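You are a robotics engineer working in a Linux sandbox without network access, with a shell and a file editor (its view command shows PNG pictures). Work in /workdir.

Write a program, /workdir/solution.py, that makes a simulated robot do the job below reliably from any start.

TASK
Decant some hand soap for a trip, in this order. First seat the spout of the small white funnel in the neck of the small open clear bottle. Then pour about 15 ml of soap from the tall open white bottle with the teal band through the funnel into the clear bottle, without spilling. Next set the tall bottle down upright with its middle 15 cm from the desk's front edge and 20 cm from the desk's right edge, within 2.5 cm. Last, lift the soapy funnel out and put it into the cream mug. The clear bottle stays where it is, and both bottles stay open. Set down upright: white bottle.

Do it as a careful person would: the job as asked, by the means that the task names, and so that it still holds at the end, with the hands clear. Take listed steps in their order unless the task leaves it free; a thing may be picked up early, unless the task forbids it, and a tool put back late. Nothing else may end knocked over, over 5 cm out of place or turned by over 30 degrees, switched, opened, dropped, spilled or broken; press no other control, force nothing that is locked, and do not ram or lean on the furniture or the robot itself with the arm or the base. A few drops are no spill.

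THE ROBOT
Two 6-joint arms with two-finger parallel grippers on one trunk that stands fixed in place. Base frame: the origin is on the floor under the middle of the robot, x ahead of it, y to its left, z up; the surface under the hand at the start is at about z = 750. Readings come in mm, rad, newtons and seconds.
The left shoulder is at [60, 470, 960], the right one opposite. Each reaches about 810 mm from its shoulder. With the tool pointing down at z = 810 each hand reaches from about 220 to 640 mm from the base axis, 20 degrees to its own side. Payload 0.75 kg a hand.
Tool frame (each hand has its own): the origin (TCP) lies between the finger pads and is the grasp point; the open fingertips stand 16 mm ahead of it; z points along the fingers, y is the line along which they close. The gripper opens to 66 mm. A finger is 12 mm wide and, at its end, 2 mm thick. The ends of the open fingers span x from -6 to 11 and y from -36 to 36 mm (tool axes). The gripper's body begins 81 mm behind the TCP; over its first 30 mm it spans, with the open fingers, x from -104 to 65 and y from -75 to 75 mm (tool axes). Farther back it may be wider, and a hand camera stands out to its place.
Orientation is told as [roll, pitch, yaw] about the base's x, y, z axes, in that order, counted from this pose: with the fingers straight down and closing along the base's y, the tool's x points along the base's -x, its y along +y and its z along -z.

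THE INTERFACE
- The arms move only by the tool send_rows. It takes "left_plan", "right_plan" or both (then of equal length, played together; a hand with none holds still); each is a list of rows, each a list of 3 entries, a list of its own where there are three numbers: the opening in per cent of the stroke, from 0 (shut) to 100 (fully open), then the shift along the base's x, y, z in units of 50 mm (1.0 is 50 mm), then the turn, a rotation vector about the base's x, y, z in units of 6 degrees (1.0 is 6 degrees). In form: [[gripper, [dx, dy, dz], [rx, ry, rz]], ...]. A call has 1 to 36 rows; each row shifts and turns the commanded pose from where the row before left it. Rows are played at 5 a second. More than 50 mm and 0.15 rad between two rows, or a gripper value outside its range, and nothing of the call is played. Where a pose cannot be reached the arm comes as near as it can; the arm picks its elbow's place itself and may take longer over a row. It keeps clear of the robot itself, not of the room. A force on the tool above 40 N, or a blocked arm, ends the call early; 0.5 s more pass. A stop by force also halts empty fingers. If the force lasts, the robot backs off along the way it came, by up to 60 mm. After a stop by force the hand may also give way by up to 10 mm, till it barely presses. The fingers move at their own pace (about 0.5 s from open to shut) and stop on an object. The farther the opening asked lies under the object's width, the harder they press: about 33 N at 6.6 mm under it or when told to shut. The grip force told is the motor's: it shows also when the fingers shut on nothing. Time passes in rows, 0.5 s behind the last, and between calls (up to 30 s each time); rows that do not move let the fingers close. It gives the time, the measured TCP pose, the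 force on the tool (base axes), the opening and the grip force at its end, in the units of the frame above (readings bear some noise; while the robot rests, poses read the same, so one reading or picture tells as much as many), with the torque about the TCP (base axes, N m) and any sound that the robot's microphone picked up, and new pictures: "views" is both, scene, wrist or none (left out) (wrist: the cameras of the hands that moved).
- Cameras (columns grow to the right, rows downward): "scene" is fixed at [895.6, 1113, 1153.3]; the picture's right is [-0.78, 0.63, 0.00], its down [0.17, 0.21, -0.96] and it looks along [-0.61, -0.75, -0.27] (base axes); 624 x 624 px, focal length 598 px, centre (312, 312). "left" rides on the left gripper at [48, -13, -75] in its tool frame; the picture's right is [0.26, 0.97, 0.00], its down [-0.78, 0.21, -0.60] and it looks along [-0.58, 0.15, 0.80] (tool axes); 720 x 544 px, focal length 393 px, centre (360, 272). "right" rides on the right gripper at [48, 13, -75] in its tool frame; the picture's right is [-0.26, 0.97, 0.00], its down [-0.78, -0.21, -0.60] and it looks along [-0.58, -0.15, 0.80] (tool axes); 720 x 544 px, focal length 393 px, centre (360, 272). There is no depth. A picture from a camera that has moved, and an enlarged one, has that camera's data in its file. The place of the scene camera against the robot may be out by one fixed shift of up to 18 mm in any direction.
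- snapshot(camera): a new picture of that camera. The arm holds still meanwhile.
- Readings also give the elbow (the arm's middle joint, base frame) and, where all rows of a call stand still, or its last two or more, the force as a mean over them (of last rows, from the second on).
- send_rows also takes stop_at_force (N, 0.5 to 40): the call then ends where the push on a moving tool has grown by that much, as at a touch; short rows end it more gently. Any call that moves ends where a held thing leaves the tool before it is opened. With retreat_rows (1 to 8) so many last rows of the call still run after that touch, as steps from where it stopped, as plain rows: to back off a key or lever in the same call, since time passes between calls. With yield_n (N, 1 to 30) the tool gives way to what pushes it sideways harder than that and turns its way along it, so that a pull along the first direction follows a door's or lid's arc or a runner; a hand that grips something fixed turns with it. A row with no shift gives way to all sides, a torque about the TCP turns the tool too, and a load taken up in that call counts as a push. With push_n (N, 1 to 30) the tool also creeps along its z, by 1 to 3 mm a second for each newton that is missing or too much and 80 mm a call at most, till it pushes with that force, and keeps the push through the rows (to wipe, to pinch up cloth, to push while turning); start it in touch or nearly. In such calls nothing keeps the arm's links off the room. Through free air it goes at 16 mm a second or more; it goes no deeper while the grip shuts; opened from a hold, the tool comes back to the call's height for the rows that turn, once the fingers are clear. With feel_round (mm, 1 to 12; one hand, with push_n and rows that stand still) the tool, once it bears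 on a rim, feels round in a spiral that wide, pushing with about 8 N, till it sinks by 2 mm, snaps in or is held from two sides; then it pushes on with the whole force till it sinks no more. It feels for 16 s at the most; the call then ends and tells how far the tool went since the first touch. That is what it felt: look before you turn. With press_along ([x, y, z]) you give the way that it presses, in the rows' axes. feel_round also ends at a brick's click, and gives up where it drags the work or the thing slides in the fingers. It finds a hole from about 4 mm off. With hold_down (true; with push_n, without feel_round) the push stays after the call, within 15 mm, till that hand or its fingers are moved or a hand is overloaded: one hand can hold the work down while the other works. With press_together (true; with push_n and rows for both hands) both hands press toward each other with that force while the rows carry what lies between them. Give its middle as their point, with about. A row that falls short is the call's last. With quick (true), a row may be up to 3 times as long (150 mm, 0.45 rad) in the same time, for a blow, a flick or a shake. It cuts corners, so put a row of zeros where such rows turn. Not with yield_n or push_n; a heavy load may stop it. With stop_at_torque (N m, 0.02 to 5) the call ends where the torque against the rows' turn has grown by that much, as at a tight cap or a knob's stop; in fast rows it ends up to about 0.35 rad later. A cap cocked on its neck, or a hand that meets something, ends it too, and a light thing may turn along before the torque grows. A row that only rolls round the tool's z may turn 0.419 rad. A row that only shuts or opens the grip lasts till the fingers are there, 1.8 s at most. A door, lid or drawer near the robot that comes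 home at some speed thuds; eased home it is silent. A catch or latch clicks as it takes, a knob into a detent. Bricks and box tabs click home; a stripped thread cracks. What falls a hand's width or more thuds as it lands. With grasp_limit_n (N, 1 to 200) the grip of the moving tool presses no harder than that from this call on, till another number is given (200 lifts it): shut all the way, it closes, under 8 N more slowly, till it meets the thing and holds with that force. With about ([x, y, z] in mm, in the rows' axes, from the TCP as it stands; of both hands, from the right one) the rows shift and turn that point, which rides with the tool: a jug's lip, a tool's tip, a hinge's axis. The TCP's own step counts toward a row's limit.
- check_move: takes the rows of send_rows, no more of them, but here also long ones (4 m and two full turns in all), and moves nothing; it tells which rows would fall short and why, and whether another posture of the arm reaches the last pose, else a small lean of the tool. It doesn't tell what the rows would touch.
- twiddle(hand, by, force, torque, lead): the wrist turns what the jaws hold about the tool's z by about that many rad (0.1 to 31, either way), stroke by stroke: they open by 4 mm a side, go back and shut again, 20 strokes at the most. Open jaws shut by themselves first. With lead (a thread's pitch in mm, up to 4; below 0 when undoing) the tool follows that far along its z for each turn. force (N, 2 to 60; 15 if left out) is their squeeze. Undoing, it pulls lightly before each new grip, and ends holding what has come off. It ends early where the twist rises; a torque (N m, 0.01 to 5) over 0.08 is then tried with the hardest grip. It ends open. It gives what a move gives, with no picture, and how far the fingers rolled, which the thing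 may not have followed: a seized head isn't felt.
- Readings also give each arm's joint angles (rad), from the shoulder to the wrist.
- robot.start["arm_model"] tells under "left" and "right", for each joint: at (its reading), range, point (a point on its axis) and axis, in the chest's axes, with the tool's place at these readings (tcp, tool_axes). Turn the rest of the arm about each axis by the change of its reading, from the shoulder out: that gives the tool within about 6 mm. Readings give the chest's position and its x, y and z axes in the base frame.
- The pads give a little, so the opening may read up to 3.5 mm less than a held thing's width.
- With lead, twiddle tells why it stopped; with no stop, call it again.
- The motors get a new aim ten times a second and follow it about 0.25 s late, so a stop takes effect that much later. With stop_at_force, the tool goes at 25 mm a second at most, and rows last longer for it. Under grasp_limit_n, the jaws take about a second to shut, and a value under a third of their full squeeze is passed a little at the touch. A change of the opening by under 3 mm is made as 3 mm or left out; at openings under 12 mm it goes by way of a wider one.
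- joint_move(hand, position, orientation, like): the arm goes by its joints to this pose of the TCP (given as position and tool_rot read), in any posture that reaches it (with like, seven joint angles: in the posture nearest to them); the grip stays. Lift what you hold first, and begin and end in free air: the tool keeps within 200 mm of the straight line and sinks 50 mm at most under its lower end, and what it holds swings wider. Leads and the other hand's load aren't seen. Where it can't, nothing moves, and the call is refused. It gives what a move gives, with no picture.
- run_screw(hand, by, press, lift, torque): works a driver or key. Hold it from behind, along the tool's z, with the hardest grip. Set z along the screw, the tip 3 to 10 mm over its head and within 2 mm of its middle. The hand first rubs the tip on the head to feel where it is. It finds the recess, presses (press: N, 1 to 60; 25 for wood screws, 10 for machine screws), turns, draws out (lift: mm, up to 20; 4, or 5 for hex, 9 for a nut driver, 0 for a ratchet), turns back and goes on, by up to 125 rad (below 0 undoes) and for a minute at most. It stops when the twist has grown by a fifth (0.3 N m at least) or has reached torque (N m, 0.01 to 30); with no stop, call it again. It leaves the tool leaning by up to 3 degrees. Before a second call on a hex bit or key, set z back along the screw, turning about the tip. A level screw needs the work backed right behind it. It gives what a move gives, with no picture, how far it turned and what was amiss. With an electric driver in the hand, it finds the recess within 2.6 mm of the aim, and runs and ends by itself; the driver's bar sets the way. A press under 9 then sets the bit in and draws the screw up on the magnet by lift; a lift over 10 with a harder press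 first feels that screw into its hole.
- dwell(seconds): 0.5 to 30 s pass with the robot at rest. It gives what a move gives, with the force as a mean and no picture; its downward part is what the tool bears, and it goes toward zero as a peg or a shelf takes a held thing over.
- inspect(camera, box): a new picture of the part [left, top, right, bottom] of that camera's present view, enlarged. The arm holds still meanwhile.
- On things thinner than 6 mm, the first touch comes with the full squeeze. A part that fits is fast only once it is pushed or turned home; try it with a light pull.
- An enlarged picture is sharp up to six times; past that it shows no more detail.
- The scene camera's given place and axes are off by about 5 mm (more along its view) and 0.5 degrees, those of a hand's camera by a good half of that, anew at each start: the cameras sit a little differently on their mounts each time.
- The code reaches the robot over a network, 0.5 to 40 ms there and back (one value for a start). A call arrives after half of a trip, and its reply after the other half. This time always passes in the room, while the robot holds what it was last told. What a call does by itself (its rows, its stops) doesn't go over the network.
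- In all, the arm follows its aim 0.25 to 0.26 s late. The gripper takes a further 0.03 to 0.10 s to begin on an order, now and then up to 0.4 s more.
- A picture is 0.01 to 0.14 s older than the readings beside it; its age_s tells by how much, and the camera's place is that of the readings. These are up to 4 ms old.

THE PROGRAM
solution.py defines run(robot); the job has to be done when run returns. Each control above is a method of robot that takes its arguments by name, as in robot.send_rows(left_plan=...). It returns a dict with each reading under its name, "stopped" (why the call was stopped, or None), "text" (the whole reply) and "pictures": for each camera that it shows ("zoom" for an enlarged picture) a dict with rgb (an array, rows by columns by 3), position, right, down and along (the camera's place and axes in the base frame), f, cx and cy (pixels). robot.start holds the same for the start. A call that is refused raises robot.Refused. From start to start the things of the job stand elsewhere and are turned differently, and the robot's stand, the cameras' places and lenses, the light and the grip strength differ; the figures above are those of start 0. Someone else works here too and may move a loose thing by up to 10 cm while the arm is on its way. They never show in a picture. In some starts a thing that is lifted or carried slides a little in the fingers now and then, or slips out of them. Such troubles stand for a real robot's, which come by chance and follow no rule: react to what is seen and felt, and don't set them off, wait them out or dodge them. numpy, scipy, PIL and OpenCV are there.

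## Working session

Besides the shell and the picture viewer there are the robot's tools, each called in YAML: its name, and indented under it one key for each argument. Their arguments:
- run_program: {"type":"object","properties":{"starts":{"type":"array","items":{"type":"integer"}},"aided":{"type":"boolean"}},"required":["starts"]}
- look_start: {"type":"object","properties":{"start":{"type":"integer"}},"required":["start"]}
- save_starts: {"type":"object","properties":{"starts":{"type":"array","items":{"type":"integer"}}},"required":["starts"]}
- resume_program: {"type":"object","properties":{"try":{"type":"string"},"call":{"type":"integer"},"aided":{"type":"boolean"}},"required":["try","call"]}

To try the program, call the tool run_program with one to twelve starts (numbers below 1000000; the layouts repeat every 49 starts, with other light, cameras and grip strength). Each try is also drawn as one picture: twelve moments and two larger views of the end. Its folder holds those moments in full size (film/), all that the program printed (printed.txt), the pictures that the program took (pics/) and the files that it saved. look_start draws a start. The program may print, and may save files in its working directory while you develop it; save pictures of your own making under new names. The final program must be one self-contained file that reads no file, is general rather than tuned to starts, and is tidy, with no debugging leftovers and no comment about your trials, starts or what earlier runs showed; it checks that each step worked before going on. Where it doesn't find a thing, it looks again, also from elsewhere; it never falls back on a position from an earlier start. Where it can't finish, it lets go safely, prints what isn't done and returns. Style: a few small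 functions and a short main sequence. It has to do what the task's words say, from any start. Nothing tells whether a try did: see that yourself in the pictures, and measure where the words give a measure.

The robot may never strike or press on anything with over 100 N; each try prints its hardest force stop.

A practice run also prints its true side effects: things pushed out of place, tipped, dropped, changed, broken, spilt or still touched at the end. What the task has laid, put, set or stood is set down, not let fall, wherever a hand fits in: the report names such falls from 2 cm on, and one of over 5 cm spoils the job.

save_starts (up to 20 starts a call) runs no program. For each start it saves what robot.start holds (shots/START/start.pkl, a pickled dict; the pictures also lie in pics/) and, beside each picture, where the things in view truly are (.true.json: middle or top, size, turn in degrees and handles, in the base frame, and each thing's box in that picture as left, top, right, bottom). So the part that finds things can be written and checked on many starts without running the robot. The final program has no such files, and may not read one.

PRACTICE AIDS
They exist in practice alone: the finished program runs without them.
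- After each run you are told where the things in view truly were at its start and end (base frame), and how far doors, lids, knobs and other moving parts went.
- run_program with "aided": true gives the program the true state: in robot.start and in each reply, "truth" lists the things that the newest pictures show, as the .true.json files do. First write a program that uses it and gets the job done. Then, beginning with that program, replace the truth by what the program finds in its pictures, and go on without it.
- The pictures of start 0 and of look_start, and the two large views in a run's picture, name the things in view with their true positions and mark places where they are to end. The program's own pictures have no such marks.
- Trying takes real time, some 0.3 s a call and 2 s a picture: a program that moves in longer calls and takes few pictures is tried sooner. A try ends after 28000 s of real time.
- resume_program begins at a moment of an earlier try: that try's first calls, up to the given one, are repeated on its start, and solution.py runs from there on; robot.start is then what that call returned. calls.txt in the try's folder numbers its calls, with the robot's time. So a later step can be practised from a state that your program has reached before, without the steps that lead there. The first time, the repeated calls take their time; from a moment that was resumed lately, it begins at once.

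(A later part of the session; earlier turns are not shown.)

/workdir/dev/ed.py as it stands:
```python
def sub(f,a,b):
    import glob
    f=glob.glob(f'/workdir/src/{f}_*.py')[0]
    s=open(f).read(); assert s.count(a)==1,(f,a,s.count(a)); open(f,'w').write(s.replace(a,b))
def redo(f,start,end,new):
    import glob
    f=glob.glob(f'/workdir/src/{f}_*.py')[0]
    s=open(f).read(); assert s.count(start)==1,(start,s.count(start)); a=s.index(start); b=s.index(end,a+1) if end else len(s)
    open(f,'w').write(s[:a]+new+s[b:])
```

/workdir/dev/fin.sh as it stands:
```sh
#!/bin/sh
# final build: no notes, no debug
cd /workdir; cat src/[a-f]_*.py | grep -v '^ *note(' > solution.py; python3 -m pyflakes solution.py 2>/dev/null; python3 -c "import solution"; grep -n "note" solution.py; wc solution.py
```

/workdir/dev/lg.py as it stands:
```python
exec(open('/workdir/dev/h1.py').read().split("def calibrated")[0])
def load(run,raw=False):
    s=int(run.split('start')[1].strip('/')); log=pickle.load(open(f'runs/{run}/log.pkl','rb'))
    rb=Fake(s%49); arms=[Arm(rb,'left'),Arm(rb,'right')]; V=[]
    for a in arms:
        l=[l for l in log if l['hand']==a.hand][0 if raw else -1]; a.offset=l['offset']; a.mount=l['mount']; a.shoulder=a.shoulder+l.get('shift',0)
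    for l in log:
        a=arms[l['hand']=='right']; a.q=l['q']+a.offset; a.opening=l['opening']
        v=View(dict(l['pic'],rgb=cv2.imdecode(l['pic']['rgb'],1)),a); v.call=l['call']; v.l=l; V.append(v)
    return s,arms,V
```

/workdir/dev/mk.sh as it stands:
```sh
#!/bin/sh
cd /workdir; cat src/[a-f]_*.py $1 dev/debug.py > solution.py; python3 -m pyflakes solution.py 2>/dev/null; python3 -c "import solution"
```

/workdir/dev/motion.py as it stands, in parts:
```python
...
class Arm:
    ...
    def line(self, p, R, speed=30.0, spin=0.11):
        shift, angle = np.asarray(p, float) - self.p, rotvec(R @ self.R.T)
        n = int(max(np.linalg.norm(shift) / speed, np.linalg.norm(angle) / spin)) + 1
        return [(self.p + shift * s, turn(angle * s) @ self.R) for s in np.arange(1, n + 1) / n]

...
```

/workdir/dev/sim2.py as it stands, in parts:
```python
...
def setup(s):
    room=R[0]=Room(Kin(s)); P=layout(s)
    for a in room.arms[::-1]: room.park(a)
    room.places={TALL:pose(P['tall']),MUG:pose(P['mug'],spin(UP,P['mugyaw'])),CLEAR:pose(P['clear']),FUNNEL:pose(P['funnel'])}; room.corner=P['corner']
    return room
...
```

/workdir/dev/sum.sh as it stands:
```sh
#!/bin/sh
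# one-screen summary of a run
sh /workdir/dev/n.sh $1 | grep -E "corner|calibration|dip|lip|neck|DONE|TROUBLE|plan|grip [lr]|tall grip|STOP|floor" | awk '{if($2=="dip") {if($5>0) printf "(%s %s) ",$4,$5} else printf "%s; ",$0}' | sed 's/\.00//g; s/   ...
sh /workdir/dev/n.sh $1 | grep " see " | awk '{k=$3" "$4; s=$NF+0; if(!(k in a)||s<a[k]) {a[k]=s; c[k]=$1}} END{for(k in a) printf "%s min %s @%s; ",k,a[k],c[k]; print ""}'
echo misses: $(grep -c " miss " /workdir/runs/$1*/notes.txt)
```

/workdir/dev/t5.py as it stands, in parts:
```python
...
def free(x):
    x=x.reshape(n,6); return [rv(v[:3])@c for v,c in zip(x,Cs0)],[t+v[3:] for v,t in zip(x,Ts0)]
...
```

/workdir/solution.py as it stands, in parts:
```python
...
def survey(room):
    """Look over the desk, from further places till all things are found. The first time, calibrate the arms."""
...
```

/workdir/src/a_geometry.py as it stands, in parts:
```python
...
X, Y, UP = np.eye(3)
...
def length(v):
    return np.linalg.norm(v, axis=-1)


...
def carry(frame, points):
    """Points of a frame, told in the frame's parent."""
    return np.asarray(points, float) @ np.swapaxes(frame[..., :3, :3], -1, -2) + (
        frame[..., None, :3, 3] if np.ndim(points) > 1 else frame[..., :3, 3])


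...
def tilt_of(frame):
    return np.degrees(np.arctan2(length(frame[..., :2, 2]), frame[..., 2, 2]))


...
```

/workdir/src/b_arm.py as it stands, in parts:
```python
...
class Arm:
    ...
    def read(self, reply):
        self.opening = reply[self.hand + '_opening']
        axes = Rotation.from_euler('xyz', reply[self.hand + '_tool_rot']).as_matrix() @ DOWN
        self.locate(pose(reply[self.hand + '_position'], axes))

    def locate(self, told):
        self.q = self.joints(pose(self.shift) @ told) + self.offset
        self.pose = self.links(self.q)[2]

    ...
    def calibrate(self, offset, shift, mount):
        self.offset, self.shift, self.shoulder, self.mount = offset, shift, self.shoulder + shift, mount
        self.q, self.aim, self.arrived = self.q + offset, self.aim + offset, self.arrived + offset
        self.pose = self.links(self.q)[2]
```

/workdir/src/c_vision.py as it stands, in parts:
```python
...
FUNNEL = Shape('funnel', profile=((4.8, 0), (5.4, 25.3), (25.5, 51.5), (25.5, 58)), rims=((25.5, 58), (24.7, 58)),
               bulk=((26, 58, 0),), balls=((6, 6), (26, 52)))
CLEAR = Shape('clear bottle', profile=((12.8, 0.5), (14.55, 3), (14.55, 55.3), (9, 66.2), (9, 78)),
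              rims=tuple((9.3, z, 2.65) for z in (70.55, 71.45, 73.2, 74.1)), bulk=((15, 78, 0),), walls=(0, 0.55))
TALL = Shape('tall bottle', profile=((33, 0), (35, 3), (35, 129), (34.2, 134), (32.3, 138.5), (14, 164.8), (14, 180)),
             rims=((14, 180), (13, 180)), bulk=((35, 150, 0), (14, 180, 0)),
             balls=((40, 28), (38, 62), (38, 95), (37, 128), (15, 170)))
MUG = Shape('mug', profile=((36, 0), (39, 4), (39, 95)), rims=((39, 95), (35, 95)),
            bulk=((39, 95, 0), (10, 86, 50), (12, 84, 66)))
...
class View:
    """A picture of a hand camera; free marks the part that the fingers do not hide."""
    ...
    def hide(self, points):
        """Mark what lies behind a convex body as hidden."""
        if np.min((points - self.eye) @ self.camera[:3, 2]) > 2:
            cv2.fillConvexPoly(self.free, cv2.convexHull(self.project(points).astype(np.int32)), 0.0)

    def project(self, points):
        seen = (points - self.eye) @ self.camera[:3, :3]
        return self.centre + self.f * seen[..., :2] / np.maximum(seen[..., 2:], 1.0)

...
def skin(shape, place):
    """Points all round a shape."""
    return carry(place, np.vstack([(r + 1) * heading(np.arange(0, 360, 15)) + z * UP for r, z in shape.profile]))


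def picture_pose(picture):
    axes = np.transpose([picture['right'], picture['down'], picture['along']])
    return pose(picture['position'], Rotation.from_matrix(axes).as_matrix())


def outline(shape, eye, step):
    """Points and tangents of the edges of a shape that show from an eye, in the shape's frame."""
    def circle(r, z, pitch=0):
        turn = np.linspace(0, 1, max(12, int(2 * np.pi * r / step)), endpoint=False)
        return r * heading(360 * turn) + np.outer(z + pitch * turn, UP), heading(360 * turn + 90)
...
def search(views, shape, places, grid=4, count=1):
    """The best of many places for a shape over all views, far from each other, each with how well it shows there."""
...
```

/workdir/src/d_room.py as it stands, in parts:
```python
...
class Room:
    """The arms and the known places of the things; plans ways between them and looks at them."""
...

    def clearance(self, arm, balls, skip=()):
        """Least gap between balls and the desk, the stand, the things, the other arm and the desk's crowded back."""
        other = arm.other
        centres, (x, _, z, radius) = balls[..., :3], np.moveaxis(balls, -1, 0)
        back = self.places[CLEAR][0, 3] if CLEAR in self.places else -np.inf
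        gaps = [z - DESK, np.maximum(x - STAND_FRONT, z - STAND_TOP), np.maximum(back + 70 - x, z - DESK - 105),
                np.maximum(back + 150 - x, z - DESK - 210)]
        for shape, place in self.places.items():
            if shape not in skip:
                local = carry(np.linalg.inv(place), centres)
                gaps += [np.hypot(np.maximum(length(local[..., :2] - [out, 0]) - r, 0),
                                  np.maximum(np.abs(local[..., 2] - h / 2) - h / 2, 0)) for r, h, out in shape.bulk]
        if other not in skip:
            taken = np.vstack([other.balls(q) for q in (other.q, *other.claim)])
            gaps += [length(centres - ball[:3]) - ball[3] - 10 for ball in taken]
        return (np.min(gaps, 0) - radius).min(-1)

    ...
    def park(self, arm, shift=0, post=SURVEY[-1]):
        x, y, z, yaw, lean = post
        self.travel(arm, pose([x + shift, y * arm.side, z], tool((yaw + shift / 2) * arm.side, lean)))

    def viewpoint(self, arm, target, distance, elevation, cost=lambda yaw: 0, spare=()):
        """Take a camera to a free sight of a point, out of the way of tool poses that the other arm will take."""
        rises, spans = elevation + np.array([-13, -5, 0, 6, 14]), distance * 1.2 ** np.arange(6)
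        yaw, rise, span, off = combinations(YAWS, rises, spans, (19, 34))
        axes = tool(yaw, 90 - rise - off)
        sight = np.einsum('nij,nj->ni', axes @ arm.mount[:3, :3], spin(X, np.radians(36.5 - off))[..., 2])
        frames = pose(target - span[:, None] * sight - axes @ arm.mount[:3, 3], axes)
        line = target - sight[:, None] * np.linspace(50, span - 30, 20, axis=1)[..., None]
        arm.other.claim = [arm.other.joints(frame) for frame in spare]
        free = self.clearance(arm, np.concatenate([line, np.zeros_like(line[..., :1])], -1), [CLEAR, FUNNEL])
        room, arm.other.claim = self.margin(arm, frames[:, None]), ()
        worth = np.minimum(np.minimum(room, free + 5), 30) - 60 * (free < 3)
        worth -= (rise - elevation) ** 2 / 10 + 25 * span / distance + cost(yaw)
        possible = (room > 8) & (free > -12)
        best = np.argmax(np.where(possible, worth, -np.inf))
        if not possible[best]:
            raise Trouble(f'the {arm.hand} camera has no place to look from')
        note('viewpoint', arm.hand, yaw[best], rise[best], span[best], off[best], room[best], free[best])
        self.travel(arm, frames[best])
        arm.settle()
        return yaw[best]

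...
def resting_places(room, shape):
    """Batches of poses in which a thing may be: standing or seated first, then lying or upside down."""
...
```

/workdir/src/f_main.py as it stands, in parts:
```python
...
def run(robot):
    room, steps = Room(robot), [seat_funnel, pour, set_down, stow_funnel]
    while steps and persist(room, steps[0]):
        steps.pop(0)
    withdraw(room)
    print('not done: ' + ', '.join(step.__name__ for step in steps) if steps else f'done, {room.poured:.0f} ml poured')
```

View /workdir/dev/m.png

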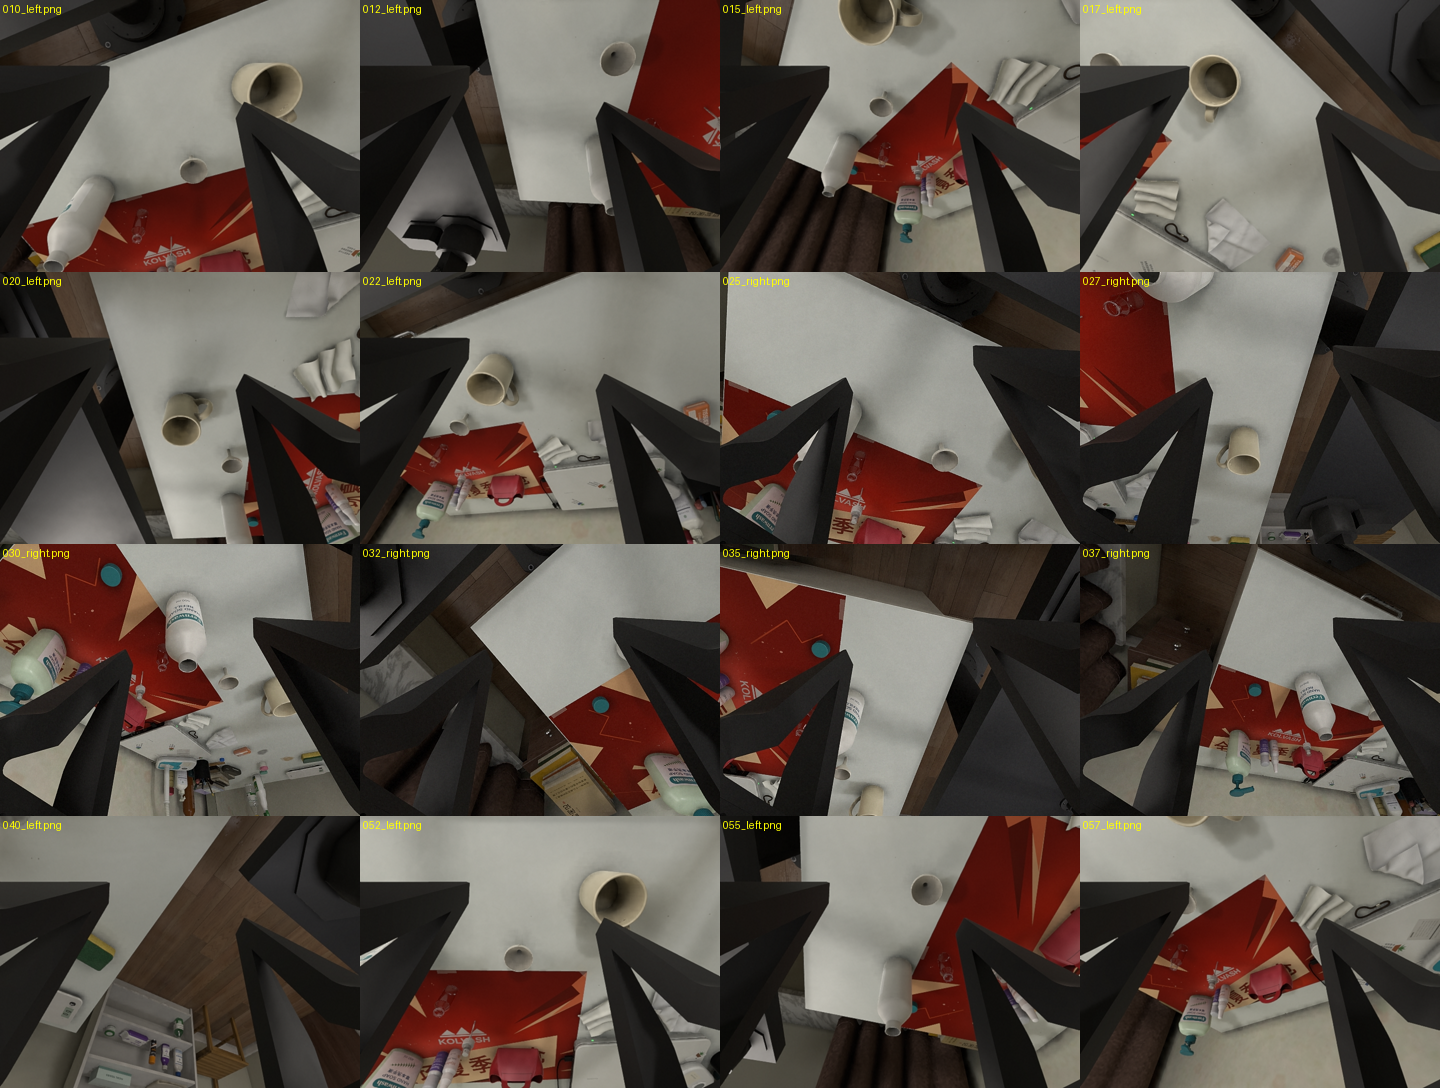

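save_starts:
  starts: [179]

```text
shots/179: start.pkl, pics/000_scene.true.json, pics/000_right.true.json, pics/000_left.true.json
```

```bash
cd /workdir; cat runs/060_start179/pics/010_left.json; echo; cat runs/060_start179/pics/000_left.json; echo; ls runs/060_start179/pics/*zoom.png | head -20 | xargs -n1 basename | tr '\n' ' '; head -30 dev/sim2.py; awk 'NR>28 && NR<45' runs/060_start179/calls.txt
```

```text
{"position": [263.3, 93.1, 1119.7], "right": [0.3466, 0.9352, 0.0715], "down": [0.8416, -0.3438, 0.4165], "along": [0.4141, -0.0842, -0.9064], "f": 393.2, "cx": 360.0, "cy": 272.0, "age_s": 0.091}
{"position": [230.8, 66.0, 1143.0], "right": [-0.2552, 0.9669, 0.0098], "down": [0.7801, 0.1998, 0.5928], "along": [0.5712, 0.1589, -0.8053], "f": 393.2, "cx": 360.0, "cy": 272.0, "age_s": 0.106}
635_zoom.png 640_zoom.png 642_zoom.png 644_zoom.png 646_zoom.png 648_zoom.png 654_zoom.png 656_zoom.png 662_zoom.png 663_zoom.png 666_zoom.png 667_zoom.png 669_zoom.png 671_zoom.png 673_zoom.png 675_zoom.png 677_zoom.png 685_zoom.png 686_zoom.png 689_zoom.png exec(open('/workdir/dev/sim.py').read().split("if __name__")[0])
OUT=[]
def note(*a):
    if a[0].split()[0] in('viewpoint','funnel','plan','tall'): OUT.append(' '.join(f'{v:.0f}' if isinstance(v,float) else str(v)[:1 if i else 7] for i,v in enumerate(a[:5] if a[0]=='viewpoint' else a)))
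Room.look=lambda self,arm,points=None,spread=0: View(self.robot.start['pictures'][arm.hand],arm)
def fit(views,shape,place,spread,lean=0): return place,1.0
def soap_level(view,empty,place,a): return R[0].poured+(3 if (R[0].right.pose@R[0].right.held)[2,2]<.1 else 0)
_lim=look_into_mug
def look_into_mug(room): _lim(room); return True
_so=Arm.set_opening
def so(self,mm,squeeze=200):
    _so(self,mm if mm else (51 if squeeze<20 else 27),squeeze)
Arm.set_opening=so
_sr=Kin.send_rows
def sr(self,**k): self.state['time_s']+=1; return _sr(self,**k)
Kin.send_rows=sr
R=[None]
def setup(s):
    room=R[0]=Room(Kin(s)); P=layout(s)
    for a in room.arms[::-1]: room.park(a)
    room.places={TALL:pose(P['tall']),MUG:pose(P['mug'],spin(UP,P['mugyaw'])),CLEAR:pose(P['clear']),FUNNEL:pose(P['funnel'])}; room.corner=P['corner']
    return room
if __name__=='__main__':
  for s in (map(int,sys.argv[1:]) if sys.argv[1:] else range(49)):
    room=setup(s); OUT.clear(); t=time.time()
    try:
        for st in (seat_funnel,pour,set_down,stow_funnel): st(room)
        for a in room.arms: room.park(a)
    except Trouble as e: OUT.append('!! '+st.__name__+' '+str(e))
    print(s,'|'.join(OUT).replace('viewpoi','v'),flush=True)
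29 55.3 s send_rows
30 55.4 s snapshot
31 66.0 s send_rows
32 66.1 s snapshot
33 72.8 s send_rows
34 103.9 s send_rows
35 105.4 s send_rows
36 106.9 s send_rows
37 108.3 s send_rows
38 109.7 s send_rows
39 111.0 s send_rows
40 114.9 s send_rows
41 114.9 s snapshot
42 118.3 s send_rows
43 118.3 s snapshot
44 121.1 s send_rows
```

```bash
cd /workdir; cat > dev/replay.py <<'E'
# offline replay of the survey of an unaided run from its saved pictures
import glob,os,json,pickle,sys,time
exec(''.join(open(f).read() for f in sorted(glob.glob('/workdir/src/[a-f]_*.py'))))
from PIL import Image
np.set_printoptions(precision=2,suppress=True,linewidth=200)
def note(*a): pass
class Fake: pass
def load(run):
    r=Fake(); r.start=pickle.load(open('/workdir/shots/%s/start.pkl'%run.split('start')[1],'rb')); room=Room(r)
    return room,sorted(glob.glob(f'/workdir/runs/{run}/pics/*.png'))[3:]
def view(room,p,hand=None):
    pic=json.load(open(p[:-3]+'json')); pic['rgb']=np.array(Image.open(p).convert('RGB'))
    arm=room.left if (hand or p[-8:-4])=='left' else room.right
    arm.locate(picture_pose(pic)@np.linalg.inv(arm.told_mount)); return View(pic,arm)
E
cat > dev/r1.py <<'E'
exec(open('/workdir/dev/replay.py').read())
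room,pics=load('060_start179')
views=[view(room,p) for p in pics[:12]]
calibrate(room.arms,views)
for a in room.arms: print(np.degrees(a.offset),a.shift,(np.linalg.inv(a.told_mount)@a.mount)[:3,3])
for shape in (TALL,MUG,FUNNEL,CLEAR):
    for places in resting_places(room,shape):
        f=list(search(views,shape,places,count=3))
        print(shape.name,[(p[:3,3],round(float(tilt_of(p))),round(s,3)) for p,s in f])
        if shape in(TALL,MUG):
            for v in views: v.hide(skin(shape,f[0][0]))
out=Image.new('RGB',(4*360,3*272))
for k,v in enumerate(views):
    im=np.clip(v.light*(0.5+0.5*v.free[...,None]),0,255).astype(np.uint8).copy()
    for sh,pl in((FUNNEL,(470,69,750)),(CLEAR,(572,-88,750)),(TALL,(475,-152,750)),(MUG,(362,222,750))):
        pts,_=outline(sh,v.eye-pl,3)
        for u in v.project(pts+pl): cv2.circle(im,tuple(np.clip(u,-999,9999).astype(int).tolist()),1,(0,255,255),-1)
    out.paste(Image.fromarray(im).resize((360,272)),(k%4*360,k//4*272))
out.save('/workdir/dev/m.png')
E
python3 dev/r1.py
```

```text
[-1.19 -0.07 -0.03  3.84  1.    0.79] [3.05 0.01 0.83] [2.29 3.72 4.15]
[-0.5  -0.06 -0.09  1.38 -0.51 -2.04] [-1.43 -0.01  1.58] [-4.71  1.37  0.01]
tall bottle [(array([ 476., -156.,  750.]), 0, np.float64(0.46)), (array([ 524., -208.,  750.]), 0, np.float64(0.113)), (array([364., 228., 750.]), 0, np.float64(0.099))]
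mug [(array([368., 220., 750.]), 0, np.float64(0.347)), (array([248., 508., 750.]), 0, np.float64(0.111)), (array([ 512., -212.,  750.]), 0, np.float64(0.096))]
funnel [(array([476.,  64., 750.]), 0, np.float64(0.254)), (array([244., 520., 750.]), 0, np.float64(0.062)), (array([604., 508., 750.]), 0, np.float64(0.059))]
funnel [(array([202.95, 586.7 , 754.65]), 69, np.float64(0.139)), (array([247.05, 556.7 , 754.65]), 69, np.float64(0.109)), (array([637.05, 520.7 , 754.65]), 69, np.float64(0.091))]
clear bottle [(array([576., -88., 750.]), 0, np.float64(0.242)), (array([ 528., -232.,  750.]), 0, np.float64(0.122)), (array([416., 240., 750.]), 0, np.float64(0.114))]
```

View /workdir/dev/m.png

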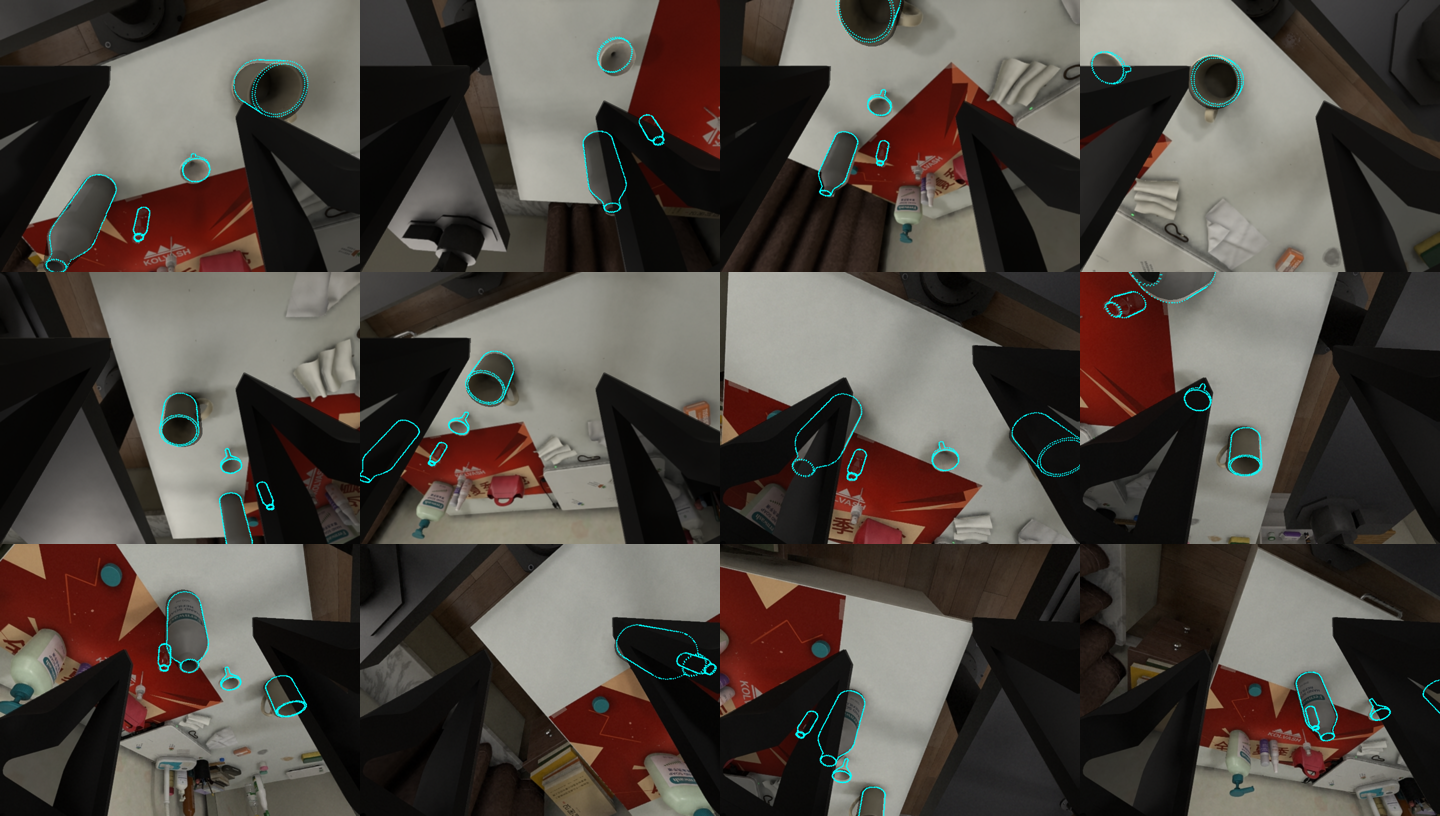

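```bash
cd /workdir; cp -r src src_bak_060; cat > dev/r2.py <<'E'
__name__="x"; exec(open("/workdir/dev/sim2.py").read())
bad={}
for s in range(0,49,2):
    for shape,known in ((TALL,()),(MUG,(TALL,)),(FUNNEL,(TALL,MUG))):
        room=setup(s); P=room.places; room.places={k:P[k] for k in (*known,shape)}
        arm=min(room.arms,key=lambda a:length(a.shoulder-P[shape][:3,3]))
        try: room.viewpoint(arm,carry(P[shape],UP*shape.profile[-1][1]/2),330,55); room.park(arm)
        except Trouble as e: bad.setdefault(shape.name,[]).append(s)
print('no viewpoint:',bad)
E
cd dev; python3 r2.py; cd ..; export PYTHONPATH=$PYTHONPATH:dev; python3 - <<'E'
from ed import *
sub('d','''    def clearance(self, arm, balls, skip=()):
        """Least gap between balls and the desk, the stand, the things, the other arm and the desk's crowded back."""
''','''    def clearance(self, arm, balls, skip=(), back=-np.inf):
        """Least gap between balls and the desk, the stand, the things, the other arm and the desk's crowded back.
        That lies behind the clear bottle or, till the bottle is found, behind a given x."""
''')
sub('d',"if CLEAR in self.places else -np.inf","if CLEAR in self.places else back")
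sub('d',"""        free = self.clearance(arm, np.concatenate([line, np.zeros_like(line[..., :1])], -1), [CLEAR, FUNNEL])
""","""        free = self.clearance(arm, np.insert(line, 3, 0, -1), [CLEAR, FUNNEL], target[0])
""")
E
cd dev; python3 r2.py; cd ..; for k in "tall bottle" mug funnel "clear bottle"; do echo -n "$k: "; for r in runs/05[138]_*; do grep -m1 "search $k" $r/notes.txt | awk '{print $(NF-1)}'; done | sort -n | tr '\n' ' '; echo; done
```

```text
no viewpoint: {'tall bottle': [0, 2, 4, 6, 8, 10, 12, 14, 16, 18, 20, 22, 24, 26, 28, 30, 32, 34, 36, 38, 40, 42, 44, 46, 48], 'mug': [0, 2, 4, 6, 8, 10, 12, 14, 16, 18, 20, 22, 24, 26, 28, 30, 32, 34, 36, 38, 40, 42, 44, 46, 48], 'funnel': [0, 2, 4, 6, 8, 10, 12, 14, 16, 18, 20, 22, 24, 26, 28, 30, 32, 34, 36, 38, 40, 42, 44, 46, 48]}
no viewpoint: {}
tall bottle: 0.33 0.38 0.39 0.40 0.40 0.41 0.44 0.44 0.45 0.46 0.46 0.46 0.47 0.47 0.48 0.48 0.49 0.50 0.50 0.50 0.50 0.51 0.53 0.54 0.55 0.55 0.55 0.55 0.57 0.58 0.59 0.59 0.60 0.60 0.62 0.64 
mug: 0.32 0.32 0.34 0.35 0.36 0.37 0.37 0.37 0.38 0.38 0.39 0.39 0.39 0.39 0.39 0.40 0.40 0.41 0.41 0.41 0.41 0.41 0.42 0.42 0.42 0.42 0.42 0.43 0.43 0.43 0.43 0.44 0.45 0.45 0.46 0.46 
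funnel: 0.24 0.28 0.31 0.32 0.32 0.35 0.35 0.35 0.36 0.40 0.41 0.41 0.42 0.42 0.42 0.43 0.43 0.44 0.45 0.46 0.47 0.47 0.47 0.48 0.48 0.49 0.49 0.50 0.50 0.52 0.53 0.54 0.54 0.56 0.57 0.61 
clear bottle: 0.28 0.29 0.31 0.33 0.33 0.33 0.34 0.34 0.34 0.35 0.35 0.36 0.36 0.36 0.36 0.36 0.37 0.37 0.37 0.38 0.38 0.38 0.38 0.38 0.39 0.39 0.39 0.40 0.40 0.40 0.40 0.42 0.42 0.42 0.42 0.44 
```

```bash
cd /workdir; cat > dev/x_confirm.py <<'E'
_search=search
def search(views,shape,places,grid=4,count=1):
    for p,s in _search(views,shape,places,grid,count): yield p,(s*0.4 if count>1 else s)
def run(robot):
    room=Room(robot); survey(room)
    for s,p in room.places.items(): print(s.name,p[:3,3].round(),end='; ')
    print()
E
sh dev/mk.sh dev/x_confirm.py; tail -3 solution.py
```

```text
def run(robot):
    try: _run(Spy(robot))
    finally: dump(robot)
```

run_program:
  starts: [179,160,163,168,176]
  aided: true

```text
start 179: the program ran to its end; ended at 148 s after 45 calls; force stops 0; side effects: none; picture: runs/062_start179/film.png
truly, at the start (base frame, mm): small funnel middle [470.0, 69.0, 779.0], turned -3.0 degrees; travel spray bottle middle [572.0, -88.0, 789.0], turned -35.0 degrees; soap refill bottle middle [475.0, -152.0, 840.0], turned -28.0 degrees; desk front top [370.0, 230.0, 750.0], turned -90.0 degrees; mug middle [379.0, 230.0, 797.0], turned 26.0 degrees
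truly, at the end (base frame, mm): small funnel middle [470.0, 69.0, 779.0], turned -3.0 degrees; travel spray bottle middle [572.0, -88.0, 789.0], turned -35.0 degrees; soap refill bottle middle [475.0, -152.0, 840.0], turned -28.0 degrees; desk front top [370.0, 230.0, 750.0], turned -90.0 degrees; mug middle [379.0, 230.0, 797.0], turned 26.0 degrees
truly, parts that move: right desk drawer slides from 0 (shut) to 350 (open) mm: 0 at the start, 0 to 0 on the way, 0 at the end; sprayer button slides from 0 (shut) to 4 (open) mm: -0 at the start, -0 to -0 on the way, -0 at the end; hand soap pump slides from 0 (shut) to 13 (open) mm: -0 at the start, -0 to -0 on the way, -0 at the end
tall bottle [ 477. -152.  753.]; mug [363. 218. 745.]; funnel [472.  70. 751.]; clear bottle [571. -91. 754.];

start 160: the program ran to its end; ended at 149 s after 45 calls; force stops 0; side effects: none; picture: runs/062_start160/film.png
truly, at the start (base frame, mm): small funnel middle [323.0, 43.0, 779.0], turned -169.0 degrees; travel spray bottle middle [496.0, 4.0, 789.0], turned -175.0 degrees; soap refill bottle middle [393.0, -140.0, 840.0], turned -17.0 degrees; desk front top [320.0, 230.0, 750.0], turned -90.0 degrees; mug middle [280.0, 217.0, 797.0], turned -38.0 degrees; refill cap middle [500.0, -280.0, 759.0], turned -90.0 degrees; clear sprayer hood middle [620.0, -49.0, 836.0], turned -90.0 degrees; sprayer button middle [620.0, -49.0, 837.0], slid to -0.0 (shut 0.0, open 4.0); sprayer top middle [620.0, -49.0, 790.0], turned -90.0 degrees
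truly, at the end (base frame, mm): small funnel middle [323.0, 43.0, 779.0], turned -169.0 degrees; travel spray bottle middle [496.0, 4.0, 789.0], turned -175.0 degrees; soap refill bottle middle [393.0, -140.0, 840.0], turned -17.0 degrees; desk front top [320.0, 230.0, 750.0], turned -90.0 degrees; mug middle [280.0, 217.0, 797.0], turned -38.0 degrees; refill cap middle [500.0, -280.0, 759.0], turned -90.0 degrees
truly, parts that move: sprayer button slides from 0 (shut) to 4 (open) mm: -0 at the start, -0 to -0 on the way, -0 at the end; right desk drawer slides from 0 (shut) to 350 (open) mm: 0 at the start, 0 to 0 on the way, 0 at the end; hand soap pump slides from 0 (shut) to 13 (open) mm: -0 at the start, -0 to -0 on the way, -0 at the end; left desk drawer slides from 0 (shut) to 350 (open) mm: 0 at the start, 0 to 0 on the way, 0 at the end
tall bottle [ 394. -141.  750.]; mug [273. 227. 752.]; funnel [323.  44. 750.]; clear bottle [495.   2. 753.];

start 163: the program ran to its end; ended at 154 s after 45 calls; force stops 0; side effects: none; picture: runs/062_start163/film.png
truly, at the start (base frame, mm): small funnel middle [438.0, 191.0, 779.0], turned -81.0 degrees; travel spray bottle middle [527.0, -73.0, 789.0], turned -109.0 degrees; soap refill bottle middle [422.0, -183.0, 840.0], turned -30.0 degrees; desk front top [320.0, 180.0, 750.0], turned -90.0 degrees; mug middle [244.0, 100.0, 797.0], turned 154.0 degrees; refill cap middle [500.0, -330.0, 759.0], turned -90.0 degrees
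truly, at the end (base frame, mm): small funnel middle [438.0, 191.0, 779.0], turned -81.0 degrees; travel spray bottle middle [527.0, -73.0, 789.0], turned -109.0 degrees; soap refill bottle middle [422.0, -183.0, 840.0], turned -30.0 degrees; desk front top [320.0, 180.0, 750.0], turned -90.0 degrees; mug middle [244.0, 100.0, 797.0], turned 154.0 degrees; refill cap middle [500.0, -330.0, 759.0], turned -90.0 degrees
truly, parts that move: sprayer button slides from 0 (shut) to 4 (open) mm: -0 at the start, -0 to -0 on the way, -0 at the end; hand soap pump slides from 0 (shut) to 13 (open) mm: -0 at the start, -0 to -0 on the way, -0 at the end; right desk drawer slides from 0 (shut) to 350 (open) mm: 0 at the start, 0 to 0 on the way, 0 at the end
tall bottle [ 422. -183.  753.]; mug [259.  96. 756.]; funnel [437. 197. 757.]; clear bottle [523. -74. 756.];

start 168: the program ran to its end; ended at 147 s after 45 calls; force stops 0; side effects: none; picture: runs/062_start168/film.png
truly, at the start (base frame, mm): small funnel middle [476.0, 54.0, 779.0], turned 172.0 degrees; travel spray bottle middle [578.0, -137.0, 789.0], turned -58.0 degrees; soap refill bottle middle [474.0, -216.0, 840.0], turned -88.0 degrees; desk front top [370.0, 180.0, 750.0], turned -90.0 degrees; mug middle [277.0, 203.0, 797.0], turned -90.0 degrees; refill cap middle [550.0, -330.0, 759.0], turned -90.0 degrees; hand soap pump middle [776.0, -286.0, 937.0], slid to -0.0 (shut 0.0, open 13.0); clear sprayer hood middle [670.0, -99.0, 836.0], turned -90.0 degrees; sprayer button middle [670.0, -99.0, 837.0], slid to -0.0 (shut 0.0, open 4.0); hand soap bottle collar middle [784.0, -293.0, 836.0], turned -132.0 degrees; sprayer top middle [670.0, -99.0, 790.0], turned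 -90.0 degrees; hand soap bottle middle [784.0, -293.0, 828.0], turned -132.0 degrees; round cap middle [783.0, -199.0, 829.0], turned -82.0 degrees; pointed cap middle [777.0, -165.0, 841.0], turned -90.0 degrees
truly, at the end (base frame, mm): small funnel middle [476.0, 54.0, 779.0], turned 172.0 degrees; travel spray bottle middle [578.0, -137.0, 789.0], turned -58.0 degrees; soap refill bottle middle [474.0, -216.0, 840.0], turned -88.0 degrees; desk front top [370.0, 180.0, 750.0], turned -90.0 degrees; mug middle [277.0, 203.0, 797.0], turned -90.0 degrees
truly, parts that move: hand soap pump slides from 0 (shut) to 13 (open) mm: -0 at the start, -0 to -0 on the way, -0 at the end; sprayer button slides from 0 (shut) to 4 (open) mm: -0 at the start, -0 to -0 on the way, -0 at the end; right desk drawer slides from 0 (shut) to 350 (open) mm: 0 at the start, 0 to 0 on the way, 0 at the end
tall bottle [ 474. -216.  751.]; mug [279. 219. 753.]; funnel [475.  57. 753.]; clear bottle [ 576. -137.  751.];

start 176: the program ran to its end; ended at 150 s after 45 calls; force stops 0; side effects: none; picture: runs/062_start176/film.png
truly, at the start (base frame, mm): small funnel middle [254.0, 88.0, 779.0], turned -161.0 degrees; travel spray bottle middle [437.0, -95.0, 789.0], turned -133.0 degrees; soap refill bottle middle [363.0, -198.0, 840.0], turned 167.0 degrees; desk front top [270.0, 180.0, 750.0], turned -90.0 degrees; mug middle [322.0, 255.0, 797.0], turned -36.0 degrees; clear sprayer hood middle [570.0, -99.0, 836.0], turned -90.0 degrees; sprayer button middle [570.0, -99.0, 837.0], slid to -0.0 (shut 0.0, open 4.0); sprayer top middle [570.0, -99.0, 790.0], turned -90.0 degrees; refill cap middle [450.0, -330.0, 759.0], turned -90.0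 degrees; hand soap pump middle [676.0, -286.0, 937.0], slid to -0.0 (shut 0.0, open 13.0); pointed cap middle [677.0, -165.0, 841.0], turned -90.0 degrees; round cap middle [683.0, -199.0, 829.0], turned -82.0 degrees; hand soap bottle collar middle [684.0, -293.0, 836.0], turned -132.0 degrees; saline bottle middle [677.0, -165.0, 787.0], turned -90.0 degrees; cooling lotion bottle middle [683.0, -199.0, 788.0], turned -82.0 degrees; hand soap bottle middle [684.0, -293.0, 828.0], turned -132.0 degrees
truly, at the end (base frame, mm): small funnel middle [254.0, 88.0, 779.0], turned -161.0 degrees; travel spray bottle middle [437.0, -95.0, 789.0], turned -133.0 degrees; soap refill bottle middle [363.0, -198.0, 840.0], turned 167.0 degrees; mug middle [322.0, 255.0, 797.0], turned -36.0 degrees; refill cap middle [450.0, -330.0, 759.0], turned -90.0 degrees
truly, parts that move: sprayer button slides from 0 (shut) to 4 (open) mm: -0 at the start, -0 to -0 on the way, -0 at the end; hand soap pump slides from 0 (shut) to 13 (open) mm: -0 at the start, -0 to -0 on the way, -0 at the end; laptop lid turns from 0 (shut) to 135 (open) degrees: -0 at the start, -0 to -0 on the way, -0 at the end
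tall bottle [ 362. -200.  750.]; mug [312. 264. 754.]; funnel [257.  91. 753.]; clear bottle [435. -96. 753.];
```

```bash
cd /workdir; sh dev/mk.sh; cat dev/n.sh; cat dev/p13.py | head -30
```

```text
#!/bin/sh
# notes of a run from a call on, compact
awk -v a=${2:-0} -v b=${3:-99999} '$1>=a && $1<=b' /workdir/runs/$1*/notes.txt | sed 's/  */ /g; s/ bottle//; s/\.0\([],]\)/\1/g' | cut -c1-125
exec(open('/workdir/dev/lg.py').read())
s,arms,V=load(sys.argv[1]); cs=list(map(int,sys.argv[2:]))
ims=[cv2.resize(np.clip(v.light[::-1,::-1,::-1]*1.2,0,255).astype(np.uint8),None,fx=.6,fy=.6,interpolation=cv2.INTER_AREA) for c in cs for v in V if v.call==c]
ims+=[0*ims[0]]*(-len(ims)%3 if len(ims)>3 else 0)
cv2.imwrite('dev/m.png',np.vstack([np.hstack(ims[i:i+3]) for i in range(0,len(ims),3)]))
```

run_program:
  starts: [176,180,178]
  aided: true

```text
start 176: the program ran to its end; ended at 727 s after 501 calls; force stops 0; side effects: none; picture: runs/063_start176/film.png
truly, at the start (base frame, mm): small funnel middle [254.0, 88.0, 779.0], turned -161.0 degrees; travel spray bottle middle [437.0, -95.0, 789.0], turned -133.0 degrees; soap refill bottle middle [363.0, -198.0, 840.0], turned 167.0 degrees; desk front top [270.0, 180.0, 750.0], turned -90.0 degrees; mug middle [322.0, 255.0, 797.0], turned -36.0 degrees; clear sprayer hood middle [570.0, -99.0, 836.0], turned -90.0 degrees; sprayer button middle [570.0, -99.0, 837.0], slid to -0.0 (shut 0.0, open 4.0); sprayer top middle [570.0, -99.0, 790.0], turned -90.0 degrees; refill cap middle [450.0, -330.0, 759.0], turned -90.0 degrees; hand soap pump middle [676.0, -286.0, 937.0], slid to -0.0 (shut 0.0, open 13.0); pointed cap middle [677.0, -165.0, 841.0], turned -90.0 degrees; round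 cap middle [683.0, -199.0, 829.0], turned -82.0 degrees; hand soap bottle collar middle [684.0, -293.0, 836.0], turned -132.0 degrees; saline bottle middle [677.0, -165.0, 787.0], turned -90.0 degrees; cooling lotion bottle middle [683.0, -199.0, 788.0], turned -82.0 degrees; hand soap bottle middle [684.0, -293.0, 828.0], turned -132.0 degrees
truly, at the end (base frame, mm): small funnel middle [302.0, 271.0, 775.0], turned -75.0 degrees; travel spray bottle middle [438.0, -95.0, 789.0], turned -140.0 degrees; soap refill bottle middle [294.0, -253.0, 840.0], turned 164.0 degrees; desk front top [270.0, 180.0, 750.0], turned -90.0 degrees; mug middle [320.0, 255.0, 797.0], turned -37.0 degrees; refill cap middle [450.0, -330.0, 759.0], turned -90.0 degrees
truly, parts that move: sprayer button slides from 0 (shut) to 4 (open) mm: -0 at the start, -0 to -0 on the way, -0 at the end; hand soap pump slides from 0 (shut) to 13 (open) mm: -0 at the start, -0 to -0 on the way, -0 at the end
pour: the tall bottle has slid in the fingers
pour: the tall bottle has slid in the fingers
done, 15 ml poured

start 180: the program ran to its end; ended at 431 s after 296 calls; force stops 0; side effects: none; picture: runs/063_start180/film.png
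truly, at the start (base frame, mm): small funnel middle [334.0, 50.0, 779.0], turned 63.0 degrees; travel spray bottle middle [491.0, -13.0, 789.0], turned -133.0 degrees; soap refill bottle middle [425.0, -144.0, 840.0], turned -166.0 degrees; desk front top [320.0, 230.0, 750.0], turned -90.0 degrees; mug middle [368.0, 266.0, 797.0], turned 18.0 degrees; refill cap middle [500.0, -280.0, 759.0], turned -90.0 degrees; clear sprayer hood middle [620.0, -49.0, 836.0], turned -90.0 degrees; sprayer button middle [620.0, -49.0, 837.0], slid to -0.0 (shut 0.0, open 4.0); sprayer top middle [620.0, -49.0, 790.0], turned -90.0 degrees; hand soap pump middle [726.0, -236.0, 937.0], slid to -0.0 (shut 0.0, open 13.0); crumpled tissue middle [622.0, 269.0, 757.0], its own corners [[555.0, 282.0, 760.0], [608.0, 205.0, 758.0], [688.0, 249.0, 756.0], [653.0, 336.0, 755.0]], 74% lying open
truly, at the end (base frame, mm): small funnel middle [344.0, 261.0, 775.0], turned 133.0 degrees; travel spray bottle middle [491.0, -13.0, 789.0], turned -133.0 degrees; soap refill bottle middle [346.0, -201.0, 840.0], turned -171.0 degrees; desk front top [320.0, 230.0, 750.0], turned -90.0 degrees; mug middle [366.0, 263.0, 797.0], turned 17.0 degrees; refill cap middle [500.0, -280.0, 759.0], turned -90.0 degrees
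truly, parts that move: sprayer button slides from 0 (shut) to 4 (open) mm: -0 at the start, -0 to -0 on the way, -0 at the end; hand soap pump slides from 0 (shut) to 13 (open) mm: -0 at the start, -0 to -0 on the way, -0 at the end; right desk drawer slides from 0 (shut) to 350 (open) mm: 0 at the start, 0 to 0 on the way, 0 at the end
done, 14 ml poured

start 178: the program ran to its end; ended at 420 s after 291 calls; force stops 0; side effects: none; picture: runs/063_start178/film.png
truly, at the start (base frame, mm): small funnel middle [422.0, 51.0, 779.0], turned -108.0 degrees; travel spray bottle middle [491.0, -45.0, 789.0], turned -154.0 degrees; soap refill bottle middle [392.0, -144.0, 840.0], turned 1.0 degrees; desk front top [320.0, 230.0, 750.0], turned -90.0 degrees; mug middle [291.0, 226.0, 797.0], turned 171.0 degrees; refill cap middle [500.0, -280.0, 759.0], turned -90.0 degrees; clear sprayer hood middle [620.0, -49.0, 836.0], turned -90.0 degrees; sprayer button middle [620.0, -49.0, 837.0], slid to -0.0 (shut 0.0, open 4.0); sprayer top middle [620.0, -49.0, 790.0], turned -90.0 degrees; right desk drawer middle [390.0, -53.0, 649.0], slid to 0.0 (shut 0.0, open 350.0); hand soap pump middle [726.0, -236.0, 937.0], slid to -0.0 (shut 0.0, open 13.0); crumpled tissue middle [622.0, 269.0, 757.0], its own corners [[555.0, 282.0, 760.0], [608.0, 205.0, 758.0], [688.0, 249.0, 756.0], [653.0, 336.0, 755.0]], 74% lying open; hand soap bottle collar middle [734.0, -243.0, 836.0], turned -132.0 degrees; pointed cap middle [727.0, -115.0, 841.0], turned -90.0 degrees
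truly, at the end (base frame, mm): small funnel middle [306.0, 229.0, 776.0], turned -149.0 degrees; travel spray bottle middle [491.0, -45.0, 789.0], turned -154.0 degrees; soap refill bottle middle [341.0, -205.0, 840.0], turned 5.0 degrees; desk front top [320.0, 230.0, 750.0], turned -90.0 degrees; mug middle [291.0, 226.0, 797.0], turned 171.0 degrees; refill cap middle [500.0, -280.0, 759.0], turned -90.0 degrees
truly, parts that move: sprayer button slides from 0 (shut) to 4 (open) mm: -0 at the start, -0 to -0 on the way, -0 at the end; right desk drawer slides from 0 (shut) to 350 (open) mm: 0 at the start, 0 to 0 on the way, 0 at the end; hand soap pump slides from 0 (shut) to 13 (open) mm: -0 at the start, -0 to -0 on the way, -0 at the end
done, 16 ml poured
```

```bash
cd /workdir; sh dev/sum.sh 063_start176; sh dev/n.sh 063_start176 | grep -E "miss|neck|draw|true (clear|funnel)" | grep -v "true funnel" | head -110 | awk '{printf "%s | ", $0} NR%3==0{print ""}'
```

```text
 30 calibration [-0.3 -0.1 -0. 1.1 -1.3 2. -4.4 -1.1 0.6] [ 0.7 -0. -0. -2.2 -1. 1.9 -3.1 1.1 -0.7]; 33 corner 144 -452 0.65 0.63; 33 funnel grip left -150 45 22.41; 64 neck [436.1 -94.8 749.2] ax[ 0.3 -0.2] 0.44 [ 2.6 1. -3. ]; 129 DONE seat_funnel; 130 tall grip 10 25; 152 plan pour 90 22.29; 163 lip [ -1.5 -11.3 49.3] [ 1.9 13.4 -8.3] 63.61 0.60; 166 lip [-0.6 1.7 39.2] [1. 0.3 1.8] 63.69 0.48; 187 TROUBLE pour the tall has slid in the fingers; 232 tall grip 10 25; 259 plan pour 95 13.92; 265 TROUBLE pour the tall has slid in the fingers; 310 tall grip 10 25; 337 plan pour 90 18.17; 348 lip [ 1.5 -9.9 47.5] [-1.2 11.5 -7.1] 66.79 0.54; 351 lip [ 0.7 0.6 40.5] [-0.3 1. -0.1] 66.59 0.56; (85.96 5.57) (85.47 3.67) (86.09 3.12) (86.12 2.72) 404 DONE pour; 419 DONE set_down; 419 funnel grip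 left -40 50 24.46; 459 plan mug -60 30 20.53 20; 499 mug floor 0.32; 499 DONE stow_funnel; 
right clear min 0.49 @128; left clear min 0.44 @155; right mug min 0.44 @472; left funnel min 0.57 @426; right funnel min 0.51 @66; right tall min 0.47 @259; left mug min 0.48 @498; 
misses: 29
 1 true clear [437, -95, 789] 0 |  64 neck [436.1 -94.8 749.2] ax[ 0.3 -0.2] 0.44 [ 2.6 1. -3. ] |  64 miss [ 1.3 -1.1] 23.83 0 | 
 66 miss [0.2 0.4] 11.65 0 |  68 miss [ 1.1 -1.1] 8.21 0 |  70 miss [-0.3 -0.3] 4.13 0 | 
 71 true clear [437, -96, 789] 1 |  72 miss [ 0.4 -0.9] 0.50 11.13 |  73 true clear [437, -95, 789] 1 | 
 74 miss [ 2.9 -4.1] 1.07 0 |  75 true clear [437, -95, 789] 0 |  76 miss [ 1.1 -2.1] 4.27 0 | 
 78 miss [-0. -0.5] 3.54 0 |  79 true clear [437, -95, 789] 1 |  80 miss [-0.1 -0.4] -0.55 10.54 | 
 81 true clear [437, -95, 789] 0 |  82 miss [ 0.4 -0.2] -0.10 0 |  84 miss [-0.2 -0.6] -0.42 6.90 | 
 86 miss [0.4 0.4] 0.02 0 |  87 true clear [437, -96, 789] 1 |  88 miss [ 0.1 -2.1] -0.64 7.02 | 
 89 true clear [437, -95, 789] 0 |  90 miss [ 1.1 -2.4] 2.32 0 |  92 miss [ 2. -2.3] 3.61 0 | 
 94 miss [-0. -1.1] 2.89 0 |  96 miss [-1. 0.7] 1.79 0 |  98 miss [-0.6 -0.6] 2.35 0 | 
100 miss [-0.8 -0.1] 0.26 9.35 | 102 miss [0. 0.6] 0.61 0 | 103 true clear [438, -96, 789] 1 | 
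104 miss [ 1. -0.2] -0.59 7.61 | 105 true clear [438, -97, 790] 2 | 106 miss [ 1. -1.3] -1.25 0 | 
107 true clear [437, -95, 789] 0 | 108 miss [ 0.8 -0.7] 7.06 0 | 110 miss [ 0.2 -0.2] 5.77 0 | 
112 miss [-0.1 -0.1] 5.00 0 | 113 true clear [437, -96, 789] 1 | 114 miss [ 0.1 -0.4] -5.07 12.00 | 
115 true clear [436, -93, 790] 4 | 116 miss [-2.3 2.3] -15.49 0 | 117 true clear [436, -94, 790] 3 | 
118 miss [-1.6 1.1] -16.69 0 | 120 miss [-1. 0.4] -20.77 0 | 121 true clear [437, -95, 789] 0 | 
122 true clear [437, -96, 789] 0 | 439 true clear [438, -95, 789] 1 | 440 true clear [439, -95, 790] 1 | 
442 true clear [439, -95, 789] 1 | 445 true clear [438, -94, 789] 0 | 446 draw [0. 0. 0.] [-0.7 0.1 0.5] 0.40 | 
447 true clear [438, -95, 789] 1 | 448 draw [-1.1 1.7 -0.1] [-0.2 0.2 -0.1] -0.00 | 450 draw [-0.2 -0.2 10.5] [-0.2 0.1 -0. ] 0.01 | 
451 true clear [438, -95, 789] 0 | 452 draw [ 0.3 -0.3 19.2] [-0.5 -0. 0.4] 0.26 | 454 draw [-0.7 -0.3 23.7] [-0.5 0.1 0.2] 0.22 | 
456 draw [-1.3 1.2 29.6] [-0.5 0.3 -0.1] 0.01 | 
```

```bash
cd /workdir; sh dev/fin.sh; python3 dev/unused.py; diff runs/060_start171/solution.py solution.py
```

```text
 1236  8102 62977 solution.py
def run
max line 120
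603,604c603,605
<     def clearance(self, arm, balls, skip=()):
<         """Least gap between balls and the desk, the stand, the things, the other arm and the desk's crowded back."""
---
>     def clearance(self, arm, balls, skip=(), back=-np.inf):
>         """Least gap between balls and the desk, the stand, the things, the other arm and the desk's crowded back.
>         That lies behind the clear bottle or, till the bottle is found, behind a given x."""
607c608
<         back = self.places[CLEAR][0, 3] if CLEAR in self.places else -np.inf
---
>         back = self.places[CLEAR][0, 3] if CLEAR in self.places else back
670c671
<         free = self.clearance(arm, np.concatenate([line, np.zeros_like(line[..., :1])], -1), [CLEAR, FUNNEL])
---
>         free = self.clearance(arm, np.insert(line, 3, 0, -1), [CLEAR, FUNNEL], target[0])
```

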